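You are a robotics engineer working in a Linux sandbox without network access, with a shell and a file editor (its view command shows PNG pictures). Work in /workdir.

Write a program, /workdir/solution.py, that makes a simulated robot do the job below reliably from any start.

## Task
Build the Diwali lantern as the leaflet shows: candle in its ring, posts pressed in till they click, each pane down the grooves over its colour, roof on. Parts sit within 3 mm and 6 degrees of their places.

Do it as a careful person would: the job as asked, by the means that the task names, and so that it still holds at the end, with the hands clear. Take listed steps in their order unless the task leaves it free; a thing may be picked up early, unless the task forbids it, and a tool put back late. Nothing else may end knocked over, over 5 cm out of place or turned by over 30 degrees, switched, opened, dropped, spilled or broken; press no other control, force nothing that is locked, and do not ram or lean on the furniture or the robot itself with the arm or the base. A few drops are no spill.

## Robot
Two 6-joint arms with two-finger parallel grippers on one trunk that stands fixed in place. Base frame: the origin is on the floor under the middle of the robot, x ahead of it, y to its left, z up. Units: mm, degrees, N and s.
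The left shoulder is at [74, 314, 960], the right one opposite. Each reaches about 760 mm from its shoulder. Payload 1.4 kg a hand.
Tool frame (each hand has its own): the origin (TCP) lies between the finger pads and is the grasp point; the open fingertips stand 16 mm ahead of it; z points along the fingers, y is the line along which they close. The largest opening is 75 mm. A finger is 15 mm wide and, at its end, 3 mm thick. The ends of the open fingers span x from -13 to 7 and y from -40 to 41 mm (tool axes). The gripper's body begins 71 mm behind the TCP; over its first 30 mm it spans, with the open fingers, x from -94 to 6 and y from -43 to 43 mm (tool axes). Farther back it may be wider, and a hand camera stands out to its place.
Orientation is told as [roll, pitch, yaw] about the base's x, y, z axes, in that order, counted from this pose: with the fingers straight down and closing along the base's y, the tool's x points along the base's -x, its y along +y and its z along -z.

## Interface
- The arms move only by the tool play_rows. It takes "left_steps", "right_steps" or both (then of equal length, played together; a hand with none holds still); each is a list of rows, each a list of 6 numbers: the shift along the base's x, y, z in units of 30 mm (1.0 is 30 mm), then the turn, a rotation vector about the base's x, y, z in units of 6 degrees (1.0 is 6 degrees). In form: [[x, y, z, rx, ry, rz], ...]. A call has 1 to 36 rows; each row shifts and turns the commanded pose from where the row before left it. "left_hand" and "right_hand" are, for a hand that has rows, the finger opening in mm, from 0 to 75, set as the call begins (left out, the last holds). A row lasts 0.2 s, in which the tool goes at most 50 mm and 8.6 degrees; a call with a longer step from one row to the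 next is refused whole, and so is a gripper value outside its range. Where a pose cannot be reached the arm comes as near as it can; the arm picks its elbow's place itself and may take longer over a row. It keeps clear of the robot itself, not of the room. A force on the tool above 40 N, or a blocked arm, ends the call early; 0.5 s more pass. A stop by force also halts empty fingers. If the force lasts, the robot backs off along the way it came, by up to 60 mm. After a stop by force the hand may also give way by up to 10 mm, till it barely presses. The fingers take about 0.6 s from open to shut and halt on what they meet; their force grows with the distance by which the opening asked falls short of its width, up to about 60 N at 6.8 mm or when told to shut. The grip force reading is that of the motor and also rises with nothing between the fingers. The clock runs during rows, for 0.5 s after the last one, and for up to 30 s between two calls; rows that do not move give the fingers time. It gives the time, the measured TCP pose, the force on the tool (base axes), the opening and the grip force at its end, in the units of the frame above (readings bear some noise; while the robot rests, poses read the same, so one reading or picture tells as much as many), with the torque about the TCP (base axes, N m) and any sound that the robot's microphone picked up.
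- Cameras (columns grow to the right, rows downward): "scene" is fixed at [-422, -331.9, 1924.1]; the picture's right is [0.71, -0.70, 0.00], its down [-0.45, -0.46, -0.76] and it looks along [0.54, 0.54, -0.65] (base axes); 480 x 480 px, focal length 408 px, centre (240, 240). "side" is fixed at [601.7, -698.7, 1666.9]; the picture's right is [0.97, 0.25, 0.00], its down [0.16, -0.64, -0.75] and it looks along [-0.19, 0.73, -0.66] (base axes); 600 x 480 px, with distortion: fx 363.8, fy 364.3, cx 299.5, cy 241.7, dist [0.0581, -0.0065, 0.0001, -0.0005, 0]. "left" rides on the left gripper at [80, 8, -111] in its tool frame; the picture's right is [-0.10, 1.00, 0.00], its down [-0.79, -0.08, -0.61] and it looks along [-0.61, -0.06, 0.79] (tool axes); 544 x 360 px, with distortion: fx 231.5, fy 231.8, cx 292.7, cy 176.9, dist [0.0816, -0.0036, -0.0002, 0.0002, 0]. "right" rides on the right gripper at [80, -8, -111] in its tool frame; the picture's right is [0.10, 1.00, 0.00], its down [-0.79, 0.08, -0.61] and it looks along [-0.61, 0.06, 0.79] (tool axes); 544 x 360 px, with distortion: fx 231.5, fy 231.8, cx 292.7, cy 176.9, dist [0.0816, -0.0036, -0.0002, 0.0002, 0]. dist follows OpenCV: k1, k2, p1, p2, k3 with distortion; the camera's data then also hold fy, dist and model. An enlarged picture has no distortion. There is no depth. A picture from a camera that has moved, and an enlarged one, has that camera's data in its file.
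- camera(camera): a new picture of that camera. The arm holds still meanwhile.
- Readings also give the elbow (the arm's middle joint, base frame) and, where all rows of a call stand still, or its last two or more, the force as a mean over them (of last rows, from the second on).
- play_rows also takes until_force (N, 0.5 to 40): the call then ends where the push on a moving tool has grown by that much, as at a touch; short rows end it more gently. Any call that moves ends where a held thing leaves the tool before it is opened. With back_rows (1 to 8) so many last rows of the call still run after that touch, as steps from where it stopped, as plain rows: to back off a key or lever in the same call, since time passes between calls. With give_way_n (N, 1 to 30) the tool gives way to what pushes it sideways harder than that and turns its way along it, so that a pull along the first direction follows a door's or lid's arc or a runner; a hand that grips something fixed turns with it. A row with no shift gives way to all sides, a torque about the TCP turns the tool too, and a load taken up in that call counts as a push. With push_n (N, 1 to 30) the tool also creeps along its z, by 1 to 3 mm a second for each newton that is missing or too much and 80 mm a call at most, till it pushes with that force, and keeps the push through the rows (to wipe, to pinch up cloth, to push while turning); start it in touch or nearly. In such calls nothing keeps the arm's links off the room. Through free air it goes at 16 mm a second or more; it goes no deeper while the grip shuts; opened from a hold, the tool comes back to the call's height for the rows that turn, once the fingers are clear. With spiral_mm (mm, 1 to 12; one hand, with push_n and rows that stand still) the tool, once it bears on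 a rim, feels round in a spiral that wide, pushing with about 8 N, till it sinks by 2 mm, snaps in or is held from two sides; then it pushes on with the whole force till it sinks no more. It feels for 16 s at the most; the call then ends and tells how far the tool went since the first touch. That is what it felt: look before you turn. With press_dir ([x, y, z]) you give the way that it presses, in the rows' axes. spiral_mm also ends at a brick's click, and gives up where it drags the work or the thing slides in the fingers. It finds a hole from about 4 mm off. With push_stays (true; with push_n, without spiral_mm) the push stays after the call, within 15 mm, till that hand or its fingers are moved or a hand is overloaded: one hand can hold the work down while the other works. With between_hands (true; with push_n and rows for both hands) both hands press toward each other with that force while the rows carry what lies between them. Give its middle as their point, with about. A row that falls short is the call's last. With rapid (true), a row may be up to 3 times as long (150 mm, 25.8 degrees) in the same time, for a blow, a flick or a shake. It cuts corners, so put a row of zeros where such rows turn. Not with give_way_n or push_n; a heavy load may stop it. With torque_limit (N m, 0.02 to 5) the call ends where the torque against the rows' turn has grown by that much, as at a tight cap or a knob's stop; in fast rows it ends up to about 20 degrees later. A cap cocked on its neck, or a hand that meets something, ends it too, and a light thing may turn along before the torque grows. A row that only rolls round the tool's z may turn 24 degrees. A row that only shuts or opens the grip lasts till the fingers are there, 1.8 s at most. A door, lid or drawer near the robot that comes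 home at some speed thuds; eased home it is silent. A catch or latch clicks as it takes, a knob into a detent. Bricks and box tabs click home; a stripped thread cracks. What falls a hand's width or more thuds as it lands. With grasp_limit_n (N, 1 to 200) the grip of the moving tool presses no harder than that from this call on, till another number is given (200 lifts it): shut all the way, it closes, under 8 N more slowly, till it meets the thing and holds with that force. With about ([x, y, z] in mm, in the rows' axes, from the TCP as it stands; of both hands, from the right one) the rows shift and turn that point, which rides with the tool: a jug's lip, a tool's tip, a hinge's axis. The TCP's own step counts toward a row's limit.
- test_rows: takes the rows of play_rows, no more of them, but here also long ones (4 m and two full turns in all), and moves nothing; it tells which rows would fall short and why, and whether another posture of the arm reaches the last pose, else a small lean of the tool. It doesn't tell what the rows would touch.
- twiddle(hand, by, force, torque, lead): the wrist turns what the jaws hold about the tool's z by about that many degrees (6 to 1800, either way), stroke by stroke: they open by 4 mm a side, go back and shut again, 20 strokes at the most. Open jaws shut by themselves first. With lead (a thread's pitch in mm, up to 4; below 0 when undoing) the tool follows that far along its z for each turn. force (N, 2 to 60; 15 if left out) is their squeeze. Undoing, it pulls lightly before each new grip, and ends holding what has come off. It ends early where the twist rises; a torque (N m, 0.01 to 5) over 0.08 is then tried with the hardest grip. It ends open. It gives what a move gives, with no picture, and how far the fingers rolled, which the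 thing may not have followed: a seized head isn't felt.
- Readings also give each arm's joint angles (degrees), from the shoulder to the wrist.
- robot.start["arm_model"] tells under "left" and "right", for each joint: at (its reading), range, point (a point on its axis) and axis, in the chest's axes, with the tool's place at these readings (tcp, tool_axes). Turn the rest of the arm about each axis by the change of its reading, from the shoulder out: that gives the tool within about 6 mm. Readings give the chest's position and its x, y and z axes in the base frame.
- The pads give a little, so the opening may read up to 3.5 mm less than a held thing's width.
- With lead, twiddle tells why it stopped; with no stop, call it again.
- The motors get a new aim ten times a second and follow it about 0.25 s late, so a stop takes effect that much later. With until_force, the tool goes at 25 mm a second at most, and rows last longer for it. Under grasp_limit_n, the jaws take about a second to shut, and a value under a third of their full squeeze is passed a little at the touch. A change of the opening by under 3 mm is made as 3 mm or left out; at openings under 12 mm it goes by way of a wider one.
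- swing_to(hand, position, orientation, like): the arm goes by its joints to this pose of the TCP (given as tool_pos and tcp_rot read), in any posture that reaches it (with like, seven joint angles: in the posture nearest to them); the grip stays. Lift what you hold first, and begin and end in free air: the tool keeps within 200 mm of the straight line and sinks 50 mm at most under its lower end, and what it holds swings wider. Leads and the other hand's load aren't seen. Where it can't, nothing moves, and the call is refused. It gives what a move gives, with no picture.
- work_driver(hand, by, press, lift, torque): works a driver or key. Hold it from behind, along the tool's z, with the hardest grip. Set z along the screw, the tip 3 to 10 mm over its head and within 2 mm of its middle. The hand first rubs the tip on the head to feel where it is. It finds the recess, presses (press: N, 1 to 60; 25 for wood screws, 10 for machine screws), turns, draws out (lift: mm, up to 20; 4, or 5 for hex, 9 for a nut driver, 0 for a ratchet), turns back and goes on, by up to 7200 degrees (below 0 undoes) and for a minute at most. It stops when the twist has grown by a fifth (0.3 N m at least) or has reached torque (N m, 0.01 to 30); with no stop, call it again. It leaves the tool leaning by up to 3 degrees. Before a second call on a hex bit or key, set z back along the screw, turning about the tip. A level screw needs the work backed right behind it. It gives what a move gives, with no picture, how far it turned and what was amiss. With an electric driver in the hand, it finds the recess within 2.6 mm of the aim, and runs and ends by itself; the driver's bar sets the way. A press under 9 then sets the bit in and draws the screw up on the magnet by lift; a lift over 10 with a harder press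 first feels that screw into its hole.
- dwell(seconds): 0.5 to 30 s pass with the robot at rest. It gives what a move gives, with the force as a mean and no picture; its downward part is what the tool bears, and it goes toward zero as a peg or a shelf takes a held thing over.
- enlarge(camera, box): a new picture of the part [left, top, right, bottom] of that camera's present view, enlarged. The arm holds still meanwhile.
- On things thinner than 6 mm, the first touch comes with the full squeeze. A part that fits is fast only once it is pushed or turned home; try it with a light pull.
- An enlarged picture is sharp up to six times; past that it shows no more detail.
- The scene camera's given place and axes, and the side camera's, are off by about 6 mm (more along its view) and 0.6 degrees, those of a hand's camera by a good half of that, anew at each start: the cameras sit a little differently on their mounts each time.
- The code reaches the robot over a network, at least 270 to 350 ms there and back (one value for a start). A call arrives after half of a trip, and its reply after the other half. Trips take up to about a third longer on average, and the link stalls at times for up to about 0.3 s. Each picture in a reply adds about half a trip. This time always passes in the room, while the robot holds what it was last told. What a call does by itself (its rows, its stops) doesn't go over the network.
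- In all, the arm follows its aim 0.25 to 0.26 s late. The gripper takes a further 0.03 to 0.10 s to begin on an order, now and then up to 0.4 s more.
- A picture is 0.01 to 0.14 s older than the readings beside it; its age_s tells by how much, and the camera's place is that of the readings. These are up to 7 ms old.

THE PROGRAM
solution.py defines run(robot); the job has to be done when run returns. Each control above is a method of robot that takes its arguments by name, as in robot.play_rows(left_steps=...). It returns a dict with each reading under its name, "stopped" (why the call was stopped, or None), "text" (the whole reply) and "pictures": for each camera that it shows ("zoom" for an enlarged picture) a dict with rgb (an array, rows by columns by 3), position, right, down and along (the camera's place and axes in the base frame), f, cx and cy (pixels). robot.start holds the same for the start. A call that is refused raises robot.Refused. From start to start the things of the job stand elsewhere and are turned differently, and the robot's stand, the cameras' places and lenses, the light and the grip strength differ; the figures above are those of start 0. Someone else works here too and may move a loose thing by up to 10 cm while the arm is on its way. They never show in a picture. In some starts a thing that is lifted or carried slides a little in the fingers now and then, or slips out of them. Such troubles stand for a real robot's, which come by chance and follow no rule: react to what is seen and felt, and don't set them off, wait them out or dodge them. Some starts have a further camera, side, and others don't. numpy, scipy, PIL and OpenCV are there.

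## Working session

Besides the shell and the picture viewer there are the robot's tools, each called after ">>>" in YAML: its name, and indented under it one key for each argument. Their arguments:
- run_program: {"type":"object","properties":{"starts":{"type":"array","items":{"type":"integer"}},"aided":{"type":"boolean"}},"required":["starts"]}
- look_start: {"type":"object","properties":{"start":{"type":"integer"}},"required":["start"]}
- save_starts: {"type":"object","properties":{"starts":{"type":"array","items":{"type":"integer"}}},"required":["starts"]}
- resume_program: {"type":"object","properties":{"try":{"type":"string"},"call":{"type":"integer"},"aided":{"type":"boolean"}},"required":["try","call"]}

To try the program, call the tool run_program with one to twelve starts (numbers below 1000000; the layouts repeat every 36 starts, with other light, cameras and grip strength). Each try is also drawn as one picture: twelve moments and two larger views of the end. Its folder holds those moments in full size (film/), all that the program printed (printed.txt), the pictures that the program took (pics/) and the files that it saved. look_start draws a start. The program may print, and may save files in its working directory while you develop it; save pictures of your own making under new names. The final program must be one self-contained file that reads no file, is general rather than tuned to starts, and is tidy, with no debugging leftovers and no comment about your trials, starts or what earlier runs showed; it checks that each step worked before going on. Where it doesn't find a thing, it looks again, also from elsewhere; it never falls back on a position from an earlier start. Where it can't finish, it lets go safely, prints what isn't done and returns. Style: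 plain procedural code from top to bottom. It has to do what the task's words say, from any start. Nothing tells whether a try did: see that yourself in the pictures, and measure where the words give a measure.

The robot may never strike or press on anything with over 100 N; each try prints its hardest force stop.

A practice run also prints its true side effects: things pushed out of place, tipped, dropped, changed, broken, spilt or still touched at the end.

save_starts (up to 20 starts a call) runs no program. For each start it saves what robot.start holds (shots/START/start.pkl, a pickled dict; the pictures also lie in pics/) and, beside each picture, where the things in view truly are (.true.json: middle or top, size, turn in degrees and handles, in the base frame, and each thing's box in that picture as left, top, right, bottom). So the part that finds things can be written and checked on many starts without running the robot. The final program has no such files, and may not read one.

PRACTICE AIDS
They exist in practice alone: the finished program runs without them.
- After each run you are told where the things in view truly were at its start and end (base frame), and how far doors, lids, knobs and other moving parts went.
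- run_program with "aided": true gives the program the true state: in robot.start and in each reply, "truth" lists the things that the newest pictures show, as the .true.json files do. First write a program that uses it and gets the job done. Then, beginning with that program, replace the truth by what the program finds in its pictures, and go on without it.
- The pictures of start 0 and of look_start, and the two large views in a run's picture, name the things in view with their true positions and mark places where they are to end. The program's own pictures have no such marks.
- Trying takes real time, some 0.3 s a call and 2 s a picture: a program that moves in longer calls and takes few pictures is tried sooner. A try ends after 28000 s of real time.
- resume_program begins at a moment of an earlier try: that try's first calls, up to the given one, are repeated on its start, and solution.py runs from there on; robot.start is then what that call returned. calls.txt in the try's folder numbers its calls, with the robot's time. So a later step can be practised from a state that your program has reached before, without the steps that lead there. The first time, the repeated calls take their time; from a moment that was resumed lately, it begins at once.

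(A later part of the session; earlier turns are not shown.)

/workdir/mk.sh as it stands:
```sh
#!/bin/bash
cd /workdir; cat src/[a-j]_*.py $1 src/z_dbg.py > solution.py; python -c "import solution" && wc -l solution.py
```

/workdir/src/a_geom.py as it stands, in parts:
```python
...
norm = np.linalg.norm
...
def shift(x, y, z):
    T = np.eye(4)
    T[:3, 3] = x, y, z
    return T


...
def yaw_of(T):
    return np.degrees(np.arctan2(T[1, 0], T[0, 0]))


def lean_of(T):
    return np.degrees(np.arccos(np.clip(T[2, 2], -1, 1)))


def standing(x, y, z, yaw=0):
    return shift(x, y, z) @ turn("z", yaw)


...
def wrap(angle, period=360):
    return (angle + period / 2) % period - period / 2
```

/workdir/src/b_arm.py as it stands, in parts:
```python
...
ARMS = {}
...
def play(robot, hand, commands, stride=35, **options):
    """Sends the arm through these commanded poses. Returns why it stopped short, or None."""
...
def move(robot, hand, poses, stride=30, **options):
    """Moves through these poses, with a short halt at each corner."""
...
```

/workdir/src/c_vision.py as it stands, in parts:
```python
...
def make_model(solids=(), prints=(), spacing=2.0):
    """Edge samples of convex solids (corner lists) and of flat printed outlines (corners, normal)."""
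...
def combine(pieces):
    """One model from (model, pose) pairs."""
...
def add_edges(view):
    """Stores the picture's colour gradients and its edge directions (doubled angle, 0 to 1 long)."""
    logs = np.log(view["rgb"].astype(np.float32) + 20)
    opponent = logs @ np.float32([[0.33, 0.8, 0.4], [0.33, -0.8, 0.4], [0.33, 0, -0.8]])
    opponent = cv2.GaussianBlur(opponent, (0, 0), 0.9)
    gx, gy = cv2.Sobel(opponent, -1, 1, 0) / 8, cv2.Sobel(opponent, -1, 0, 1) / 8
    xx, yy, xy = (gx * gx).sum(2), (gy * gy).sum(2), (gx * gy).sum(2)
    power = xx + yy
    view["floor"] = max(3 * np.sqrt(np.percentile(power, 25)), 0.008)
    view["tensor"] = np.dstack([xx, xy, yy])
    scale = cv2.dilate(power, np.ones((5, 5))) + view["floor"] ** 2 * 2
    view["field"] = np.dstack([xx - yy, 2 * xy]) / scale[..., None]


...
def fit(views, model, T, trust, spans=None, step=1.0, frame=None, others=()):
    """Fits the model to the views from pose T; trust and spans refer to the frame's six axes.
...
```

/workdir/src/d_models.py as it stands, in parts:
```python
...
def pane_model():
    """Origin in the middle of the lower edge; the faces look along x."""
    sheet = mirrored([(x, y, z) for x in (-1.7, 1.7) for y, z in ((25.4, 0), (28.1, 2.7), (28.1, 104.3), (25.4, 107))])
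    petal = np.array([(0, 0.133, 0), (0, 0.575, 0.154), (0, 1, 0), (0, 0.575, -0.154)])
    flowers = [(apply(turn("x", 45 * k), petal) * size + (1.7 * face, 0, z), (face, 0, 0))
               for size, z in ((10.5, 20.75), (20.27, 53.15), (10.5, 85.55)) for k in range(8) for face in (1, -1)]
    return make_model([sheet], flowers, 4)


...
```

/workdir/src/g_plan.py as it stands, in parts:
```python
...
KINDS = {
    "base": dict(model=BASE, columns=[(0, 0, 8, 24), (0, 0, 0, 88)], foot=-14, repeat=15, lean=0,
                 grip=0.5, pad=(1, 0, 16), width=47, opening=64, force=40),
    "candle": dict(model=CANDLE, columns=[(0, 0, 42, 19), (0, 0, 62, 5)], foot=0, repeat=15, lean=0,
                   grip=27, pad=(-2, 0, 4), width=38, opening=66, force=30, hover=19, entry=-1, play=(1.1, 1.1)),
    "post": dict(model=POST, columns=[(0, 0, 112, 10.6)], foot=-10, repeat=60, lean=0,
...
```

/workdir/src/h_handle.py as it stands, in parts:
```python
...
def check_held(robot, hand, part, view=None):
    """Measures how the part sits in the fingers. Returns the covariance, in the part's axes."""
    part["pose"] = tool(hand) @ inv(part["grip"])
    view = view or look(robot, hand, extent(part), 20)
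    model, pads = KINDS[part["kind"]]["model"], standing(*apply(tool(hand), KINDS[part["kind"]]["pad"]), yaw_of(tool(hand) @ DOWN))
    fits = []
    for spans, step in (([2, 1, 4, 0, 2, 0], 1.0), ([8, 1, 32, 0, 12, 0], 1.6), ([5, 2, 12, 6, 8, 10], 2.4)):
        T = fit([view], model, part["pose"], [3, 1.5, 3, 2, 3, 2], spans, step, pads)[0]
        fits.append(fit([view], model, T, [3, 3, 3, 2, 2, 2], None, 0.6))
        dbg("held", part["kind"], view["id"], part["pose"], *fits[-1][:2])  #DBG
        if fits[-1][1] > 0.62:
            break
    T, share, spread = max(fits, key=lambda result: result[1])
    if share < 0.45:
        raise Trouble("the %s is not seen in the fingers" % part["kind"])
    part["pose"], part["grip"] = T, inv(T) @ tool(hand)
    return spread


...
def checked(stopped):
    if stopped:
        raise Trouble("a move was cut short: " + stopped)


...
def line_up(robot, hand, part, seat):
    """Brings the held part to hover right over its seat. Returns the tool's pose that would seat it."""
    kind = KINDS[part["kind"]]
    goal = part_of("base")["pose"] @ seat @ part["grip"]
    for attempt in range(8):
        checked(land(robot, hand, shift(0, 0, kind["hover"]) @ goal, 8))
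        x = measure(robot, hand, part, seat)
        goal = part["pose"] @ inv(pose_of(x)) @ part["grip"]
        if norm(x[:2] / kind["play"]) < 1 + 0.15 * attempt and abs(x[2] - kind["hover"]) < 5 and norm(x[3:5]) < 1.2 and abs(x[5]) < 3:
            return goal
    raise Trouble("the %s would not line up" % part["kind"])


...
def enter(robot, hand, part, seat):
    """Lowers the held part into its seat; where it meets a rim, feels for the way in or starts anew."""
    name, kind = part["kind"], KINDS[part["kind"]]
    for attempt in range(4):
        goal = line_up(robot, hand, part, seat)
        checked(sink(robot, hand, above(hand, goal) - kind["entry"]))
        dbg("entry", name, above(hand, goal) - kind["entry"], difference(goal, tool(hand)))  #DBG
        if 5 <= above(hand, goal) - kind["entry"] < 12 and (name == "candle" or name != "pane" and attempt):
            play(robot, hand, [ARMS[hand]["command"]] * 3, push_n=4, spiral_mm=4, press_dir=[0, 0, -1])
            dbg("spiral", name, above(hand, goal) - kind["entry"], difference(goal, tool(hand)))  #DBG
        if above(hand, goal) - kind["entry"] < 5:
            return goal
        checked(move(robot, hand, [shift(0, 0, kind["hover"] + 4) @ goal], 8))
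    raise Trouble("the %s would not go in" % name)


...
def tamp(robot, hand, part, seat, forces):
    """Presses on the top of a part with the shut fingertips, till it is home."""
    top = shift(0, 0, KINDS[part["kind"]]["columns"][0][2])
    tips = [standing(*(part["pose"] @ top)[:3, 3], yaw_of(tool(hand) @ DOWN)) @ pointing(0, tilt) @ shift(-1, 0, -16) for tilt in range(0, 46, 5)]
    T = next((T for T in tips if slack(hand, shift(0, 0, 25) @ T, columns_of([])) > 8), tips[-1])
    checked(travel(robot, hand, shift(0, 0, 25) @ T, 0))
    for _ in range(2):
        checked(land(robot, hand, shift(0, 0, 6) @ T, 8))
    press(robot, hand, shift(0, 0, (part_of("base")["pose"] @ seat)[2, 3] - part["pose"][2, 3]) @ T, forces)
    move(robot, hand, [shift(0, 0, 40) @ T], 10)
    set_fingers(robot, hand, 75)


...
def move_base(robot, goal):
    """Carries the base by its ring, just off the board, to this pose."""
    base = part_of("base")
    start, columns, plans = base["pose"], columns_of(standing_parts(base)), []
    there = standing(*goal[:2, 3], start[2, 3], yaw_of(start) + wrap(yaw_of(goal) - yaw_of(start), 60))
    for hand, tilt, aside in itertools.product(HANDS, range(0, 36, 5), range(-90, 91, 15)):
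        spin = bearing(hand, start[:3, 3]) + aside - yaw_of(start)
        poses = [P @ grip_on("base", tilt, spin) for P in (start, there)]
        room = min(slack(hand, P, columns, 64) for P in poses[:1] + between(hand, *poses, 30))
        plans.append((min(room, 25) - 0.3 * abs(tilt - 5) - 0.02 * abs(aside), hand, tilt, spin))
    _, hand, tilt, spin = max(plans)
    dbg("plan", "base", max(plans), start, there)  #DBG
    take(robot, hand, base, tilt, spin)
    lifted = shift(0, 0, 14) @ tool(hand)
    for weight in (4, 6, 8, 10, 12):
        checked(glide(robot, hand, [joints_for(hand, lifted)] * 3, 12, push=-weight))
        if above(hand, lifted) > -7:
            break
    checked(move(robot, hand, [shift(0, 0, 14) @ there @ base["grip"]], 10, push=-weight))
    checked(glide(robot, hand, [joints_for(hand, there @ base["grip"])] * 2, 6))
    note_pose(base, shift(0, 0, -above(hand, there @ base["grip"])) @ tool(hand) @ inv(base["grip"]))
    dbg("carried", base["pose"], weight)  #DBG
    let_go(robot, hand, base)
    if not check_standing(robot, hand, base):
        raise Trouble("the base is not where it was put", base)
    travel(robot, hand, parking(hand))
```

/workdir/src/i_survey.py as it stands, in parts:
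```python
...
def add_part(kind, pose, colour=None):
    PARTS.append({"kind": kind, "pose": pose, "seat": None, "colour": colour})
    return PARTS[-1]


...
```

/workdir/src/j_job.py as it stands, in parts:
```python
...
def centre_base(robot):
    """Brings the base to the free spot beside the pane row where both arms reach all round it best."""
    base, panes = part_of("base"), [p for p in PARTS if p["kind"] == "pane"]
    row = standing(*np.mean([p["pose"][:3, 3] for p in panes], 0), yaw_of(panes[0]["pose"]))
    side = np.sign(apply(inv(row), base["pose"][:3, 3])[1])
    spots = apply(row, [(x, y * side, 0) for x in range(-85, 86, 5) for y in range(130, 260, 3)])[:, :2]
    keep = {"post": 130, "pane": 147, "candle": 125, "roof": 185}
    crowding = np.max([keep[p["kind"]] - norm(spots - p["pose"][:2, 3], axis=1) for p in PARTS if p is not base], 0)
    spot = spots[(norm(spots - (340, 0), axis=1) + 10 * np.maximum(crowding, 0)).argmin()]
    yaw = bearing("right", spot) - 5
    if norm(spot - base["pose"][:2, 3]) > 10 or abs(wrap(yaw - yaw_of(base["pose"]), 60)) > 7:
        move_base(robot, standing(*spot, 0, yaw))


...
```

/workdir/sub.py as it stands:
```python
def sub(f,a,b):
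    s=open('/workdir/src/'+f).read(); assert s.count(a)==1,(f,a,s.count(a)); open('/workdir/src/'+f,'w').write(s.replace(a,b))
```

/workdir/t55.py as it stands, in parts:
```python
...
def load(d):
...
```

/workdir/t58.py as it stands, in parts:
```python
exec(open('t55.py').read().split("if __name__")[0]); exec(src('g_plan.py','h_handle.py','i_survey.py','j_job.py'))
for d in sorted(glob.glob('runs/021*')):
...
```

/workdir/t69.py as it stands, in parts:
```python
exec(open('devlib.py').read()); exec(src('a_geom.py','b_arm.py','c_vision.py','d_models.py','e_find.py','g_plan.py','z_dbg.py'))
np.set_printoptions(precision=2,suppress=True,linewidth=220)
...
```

```bash
cd /workdir; cat sub.py; python - <<'E'
from sub import sub
sub('c_vision.py','''    logs = np.log(view["rgb"].astype(np.float32) + 20)
    opponent = logs @ np.float32([[0.33, 0.8, 0.4], [0.33, -0.8, 0.4], [0.33, 0, -0.8]])
    opponent = cv2.GaussianBlur(opponent, (0, 0), 0.9)
    gx, gy = cv2.Sobel(opponent, -1, 1, 0) / 8, cv2.Sobel(opponent, -1, 0, 1) / 8
''','''    sharp, blurred = [cv2.GaussianBlur(view["rgb"].astype(np.float32), (0, 0), sigma) for sigma in (0.9, 5)]
    opponent = np.float32([[0.33, 0.8, 0.4], [0.33, -0.8, 0.4], [0.33, 0, -0.8]])
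    gx, gy = [cv2.Sobel(sharp, -1, dx, 1 - dx) / 8 / (blurred + 20) @ opponent for dx in (1, 0)]
''')
sub('d_models.py','''    return make_model([sheet], flowers, 4)''','''    return combine([(make_model([sheet], spacing=0.9), np.eye(4)), (make_model(prints=flowers, spacing=6), np.eye(4))])''')
E
for s in 1 10 12 2 5 9; do python - <<E
import pickle,numpy as np,glob
np.set_printoptions(precision=1,suppress=True,linewidth=200)
exec(open('/workdir/src/a_geom.py').read())
L=pickle.load(open('/workdir/runs/026_start$s/log.pkl','rb'))
I=[i for i,l in enumerate(L) if l['kind']=='carried']
for i in I:
    P=[l for l in L[:i] if l['kind']=='play'][-8:]; pl=[l for l in L[:i] if l['kind']=='plan'][-1]['a']
    print($s,pl[1],pl[2][:3,3],'%.0f'%yaw_of(pl[2]),pl[3][:3,3],'%.0f'%yaw_of(pl[3]),'->',L[i]['a'][0][:3,3],L[i]['a'][1])
    for p in P:
        if p['r'][p['h']+'_grip_width']<55: print('   ',p['tool'][:3,3],'lean%.1f'%lean_of(p['tool']@np.diag([-1.,1,-1,1])),'cmdz %.0f'%(p['cmd'][2,3]-p['r'][p['h']+'_tool_pos'][2]),np.array(p['r'][p['h']+'_ft_force']),np.array(p['r'][p['h']+'_moment']).round(2),p['r'][p['h']+'_grip_width'])
    s=[l for l in L[i:] if l['kind']=='standing'][0]['a']; print('   seen',s[3][:3,3],'%.0f'%yaw_of(s[3]))
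E
done
```

```text
def sub(f,a,b):
    s=open('/workdir/src/'+f).read(); assert s.count(a)==1,(f,a,s.count(a)); open('/workdir/src/'+f,'w').write(s.replace(a,b))
1 (25.0, 'left', 5, np.float64(-51.29648130071753)) [511.1 140.1 768. ] 32 [397.4  56.4 768. ] 42 -> [396.1  59.5 767.9] 12
    [507.9 139.3 786. ] lean5.0 cmdz -5 [ 0.1 -0.8  1.5] [ 0. -0.  0.] 46.2
    [507.2 140.3 787.4] lean4.7 cmdz 31 [ 0.8 -1.1 -9.9] [0.1 0.1 0. ] 46.2
    [507.5 140.4 787.5] lean4.8 cmdz 38 [  3.6  -1.4 -10.4] [0.  0.1 0. ] 46.2
    [507.4 140.4 787.8] lean4.8 cmdz 44 [  1.   -0.4 -13.2] [ 0.1  0.1 -0.1] 46.2
    [505.8 141.3 788.3] lean4.3 cmdz 50 [ -1.3   0.2 -14.5] [ 0.  0. -0.] 46.2
    [505.3 142.4 788.6] lean4.1 cmdz 56 [ -1.9   0.9 -15.2] [ 0.   0.1 -0. ] 46.2
    [394.   58.8 788.3] lean4.8 cmdz 42 [  2.4  -1.1 -15.1] [0.  0.1 0. ] 46.2
    [395.   59.6 785.8] lean4.4 cmdz -7 [ 0.8 -0.4  4.5] [-0.1 -0.  -0. ] 46.2
   seen [397.9  60.5 768.5] 41
10 (24.7, 'left', 5, np.float64(-15.4553061297536)) [446.5  65.6 766. ] -1 [435.4   3.5 766. ] -26 -> [436.4   0.9 766. ] 12
    [447.8  66.9 782.4] lean5.0 cmdz -6 [-2.  -0.1  1.8] [ 0.  -0.   0.1] 45.3
    [446.9  67.2 784.5] lean4.7 cmdz 30 [ -3.4   0.9 -12. ] [-0.1 -0.  -0. ] 45.3
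    [447.1  67.1 784.8] lean4.7 cmdz 36 [ -1.8  -0.4 -12.8] [-0.1 -0.  -0. ] 45.3
    [446.5  68.6 785.8] lean4.5 cmdz 42 [ -1.6   1.6 -14.4] [-0. -0.  0.] 45.3
    [447.8  67.2 789.1] lean4.6 cmdz 45 [ -0.2  -1.4 -16.2] [-0. -0.  0.] 45.3
    [447.1  67.4 789.7] lean4.4 cmdz 48 [ -0.2  -0.1 -16.2] [-0.  -0.1  0. ] 45.3
    [437.3   1.4 793.4] lean5.1 cmdz 44 [ -5.4   4.5 -15.1] [ 0.  -0.1  0. ] 45.3
    [437.5   0.1 783.8] lean5.2 cmdz -7 [-1.2  0.4  2. ] [0.  0.1 0. ] 45.3
   seen [436.3   0.7 766.7] -26
12 (np.float64(23.744119470303232), 'left', 5, np.float64(-22.76591032118161)) [496.1  53.5 771.3] 53 [378.6  25.3 771.3] 41 -> [387.7  24.  771.4] 10
    [508.5  52.4 789.7] lean5.1 cmdz 1 [ 2.2 -2.3  0.9] [0.3 0.2 0. ] 46.5
    [508.6  52.3 791.3] lean4.7 cmdz 28 [-2.1  0.7 -7.6] [-0.3 -0.2 -0. ] 46.5
    [508.3  52.6 792.6] lean4.8 cmdz 46 [ -2.2  -0.4 -12.4] [-0.1 -0.   0. ] 46.5
    [508.4  52.7 793. ] lean4.9 cmdz 55 [ -2.5   0.6 -14.3] [-0.2 -0.1 -0. ] 46.5
    [510.7  52.2 798.6] lean5.4 cmdz 59 [ -2.1   2.1 -14.9] [-0.2 -0.   0. ] 46.5
    [390.2  23.7 793.6] lean7.8 cmdz 47 [  4.9  -2.8 -12.8] [-0.1 -0.1  0.1] 45.1
    [384.5  23.2 789.9] lean7.3 cmdz 2 [ 3.9 -2.5 -1.2] [0.3 0.1 0.1] 45.1
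   seen [394.3  26.5 770. ] 33
2 (24.7, 'left', 5, np.float64(-57.98697952488852)) [442.8  -0.8 767.9] 35 [341.  -31.  767.9] 39 -> [344.  -31.4 767.9] 12
    [441.2  -1.1 785.8] lean5.0 cmdz -6 [-2.4  1.6  1.4] [-0.1 -0.  -0. ] 46.8
    [440.7  -0.2 788.3] lean4.8 cmdz 32 [ -2.9   1.6 -10.9] [-0.1 -0.1  0.1] 46.8
    [440.9  -0.2 788.7] lean4.8 cmdz 40 [ -2.6   1.8 -12.4] [-0.1 -0.1  0. ] 46.8
    [441.4  -0.2 789.1] lean4.8 cmdz 47 [  0.   -0.9 -13.2] [-0.1 -0.   0. ] 46.8
    [441.7  -0.4 789.9] lean4.8 cmdz 54 [  2.3  -1.3 -15.6] [-0.1  0.   0. ] 46.8
    [440.9  -0.1 790.3] lean4.6 cmdz 61 [ -0.4   0.4 -15.9] [-0.1  0.   0. ] 46.8
    [343.5 -30.6 790.4] lean5.8 cmdz 48 [  4.9  -4.6 -15.1] [-0.1  0.   0.1] 46.8
    [342.5 -30.9 786.5] lean5.7 cmdz -7 [ 2.1 -0.4  2.7] [0. 0. 0.] 46.8
   seen [344.6 -30.9 769.8] 39
5 (25.0, 'right', 5, np.float64(-5.521189246452039)) [460.7 -31.  765.6] 39 [431.1  -1.  765.6] 34 -> [433.4  -2.3 765.6] 12
    [458.2 -29.  782.6] lean5.1 cmdz -7 [2.5 0.6 2.3] [ 0.   0.1 -0. ] 46.6
    [457.1 -29.7 785.2] lean4.8 cmdz 33 [ -3.3  -2.3 -10.9] [-0. -0. -0.] 46.6
    [458.1 -29.4 785.8] lean4.9 cmdz 40 [  1.3   0.7 -10.6] [-0.1 -0.1 -0. ] 46.6
    [458.1 -28.7 786.3] lean5.1 cmdz 47 [  3.9   3.  -12.2] [-0.  -0.1 -0. ] 46.6
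    [458.1 -28.7 787.5] lean5.1 cmdz 54 [  1.4   1.1 -14.8] [ 0. -0.  0.] 46.6
    [457.6 -27.9 787.9] lean5.1 cmdz 61 [ -0.5  -1.1 -16.2] [-0.  -0.1 -0. ] 46.6
    [434.   -2.8 788.2] lean5.5 cmdz 57 [  8.    5.2 -14.5] [ 0.1 -0.  -0. ] 46.6
    [432.8  -2.6 783. ] lean5.8 cmdz -6 [2.  0.3 2.3] [ 0.1  0.  -0. ] 46.6
   seen [434.2  -2.7 766.6] 34
9 (22.9, 'right', 10, np.float64(-31.137695780804208)) [474.2  -7.2 766.6] 36 [382.1 -37.8 766.6] 34 -> [382.3 -38.1 766.6] 12
    [472.   -5.1 785.2] lean10.0 cmdz -7 [-2.9 -3.1  1.5] [ 0.3 -0.1  0.1] 46.8
    [472.1  -5.2 787.9] lean9.6 cmdz 35 [ -2.8  -2.2 -10.9] [0.2 0.  0. ] 46.8
    [471.8  -5.3 788.4] lean9.5 cmdz 43 [ -1.6  -2.8 -12.7] [ 0.2 -0.1 -0. ] 46.8
    [472.6  -5.  789. ] lean9.6 cmdz 51 [  3.9   2.1 -11.2] [ 0.1  0.  -0.1] 46.8
    [472.6  -5.  789.7] lean9.8 cmdz 55 [  6.6   4.7 -12.5] [ 0.1 -0.1 -0.1] 46.8
    [472.7  -4.9 790. ] lean9.9 cmdz 67 [  2.9   1.  -15.6] [ 0.1 -0.  -0. ] 46.8
    [381.1 -37.2 789.4] lean9.9 cmdz 47 [  3.6   3.1 -15.9] [0.1 0.  0. ] 46.8
    [379.5 -38.2 785.7] lean10.0 cmdz 1 [0.2 1.1 0.9] [ 0.  -0.1 -0. ] 46.8
   seen [381.1 -38.3 767.7] 35
```

```bash
cd /workdir; python - <<'E'
from sub import sub
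sub('h_handle.py','''    """Lowers the held part into its seat; where it meets a rim, feels for the way in or starts anew."""
    name, kind = part["kind"], KINDS[part["kind"]]
    for attempt in range(4):
        goal = line_up(robot, hand, part, seat)
''','''    """Lowers the held part into its seat; where it meets a rim, feels for the way in or starts anew, a little aside."""
    name, kind = part["kind"], KINDS[part["kind"]]
    for attempt in range(4):
        aside, angle = np.clip(0.4 * part["misses"] - 0.4, 0, 1.2), 2.4 * part["misses"]
        goal = line_up(robot, hand, part, seat @ standing(aside * np.cos(angle), aside * np.sin(angle), 0, 2 * aside * np.sin(angle)))
''')
sub('h_handle.py','''            play(robot, hand, [ARMS[hand]["command"]] * 3, push_n=4, spiral_mm=4, press_dir=[0, 0, -1])
''','''            if not play(robot, hand, [ARMS[hand]["command"]] * 3, push_n=4, spiral_mm=4, press_dir=[0, 0, -1]):
                play(robot, hand, [shift(0, 0, -20) @ ARMS[hand]["command"]], 5, until_force=2)
''')
sub('h_handle.py','''            return goal
        checked(move(robot, hand, [shift(0, 0, kind["hover"] + 4) @ goal], 8))''','''            return goal
        part["misses"] += 1
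        checked(move(robot, hand, [shift(0, 0, kind["hover"] + 4) @ goal], 8))''')
sub('i_survey.py','''"seat": None, "colour": colour})''','''"seat": None, "colour": colour, "misses": 0})''')
sub('h_handle.py','''fit([view], model, T, [3, 3, 3, 2, 2, 2], None, 0.6))''','''fit([view], model, T, [3, 3, 3, 2, 2, 3], None, 0.8))''')
sub('j_job.py','''    if norm(spot - base["pose"][:2, 3]) > 10 or abs(wrap(yaw - yaw_of(base["pose"]), 60)) > 7:
        move_base(robot, standing(*spot, 0, yaw))''','''    for _ in range(2):
        if norm(spot - base["pose"][:2, 3]) > 10 or abs(wrap(yaw - yaw_of(base["pose"]), 60)) > 7:
            move_base(robot, standing(*spot, 0, yaw))''')
sub('h_handle.py','''    for weight in (4, 6, 8, 10, 12):''','''    for weight in (8, 10, 12, 14):''')
E
./mk.sh; python show.py 026_start12 play,retry,plan,standing,held 232 245 | cut -c1-220
```

```text
1506 solution.py
232 play left t416 [523.1 220.  911.4] F [0.8 0.1 0.5] w 45.8 None []
233 standing post 83 P(523.4 218.9 771.3 y31.9 l0.0) P(525.2 219.5 768.9 y32.0 l0.7) 0.79
234 play left t420 [523.7 219.7 851.7] F [-0.2  0.1  1.5] w 45.8 None []
235 play left t422 [523.6 220.4 851.2] F [-0.9  0.6  1.8] w 19.2 None []
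236 play left t424 [521.3 220.9 881.7] F [ 0.5  0.1 -1.5] w 19.2 None []
237 play left t426 [521.9 221.6 977.7] F [-0.2 -0.5  0.5] w 0.0 stopped in row 5 (left hand): the held thing left the tool; the commanded pose is now the measured one []
237 retry a move was cut short: stopped in row 5 (left hand): the held thing left the tool; the commanded pose is now the measured one
238 play left t428 [522.4 223.  977.8] F [-0.6  0.3  0.6] w 0.0 None []
239 play left t429 [522.2 224.3 977.7] F [-1.5 -0.8 -1.4] w 0.0 None []
240 play left t431 [522.1 224.3 978.6] F [-2.3  0.4 -2.1] w 46.5 None []
241 play left t433 [ 520.2  225.  1008.7] F [-2.6  1.  -1.9] w 46.5 None []
242 play left t434 [ 519.7  225.  1010.2] F [ 5.5 -1.5  2.7] w 46.5 None []
243 play right t436 [ 277.4 -200.4 1000. ] F [-0.3 -0.4 -0.1] w 74.9 None []
244 play right t438 [ 279.6 -201.1 1002.2] F [1.8 0.7 1.7] w 74.9 None []
245 play left t440 [ 356.4  280.2 1031. ] F [ 2.6 -0.2  1.2] w 74.9 None []
```

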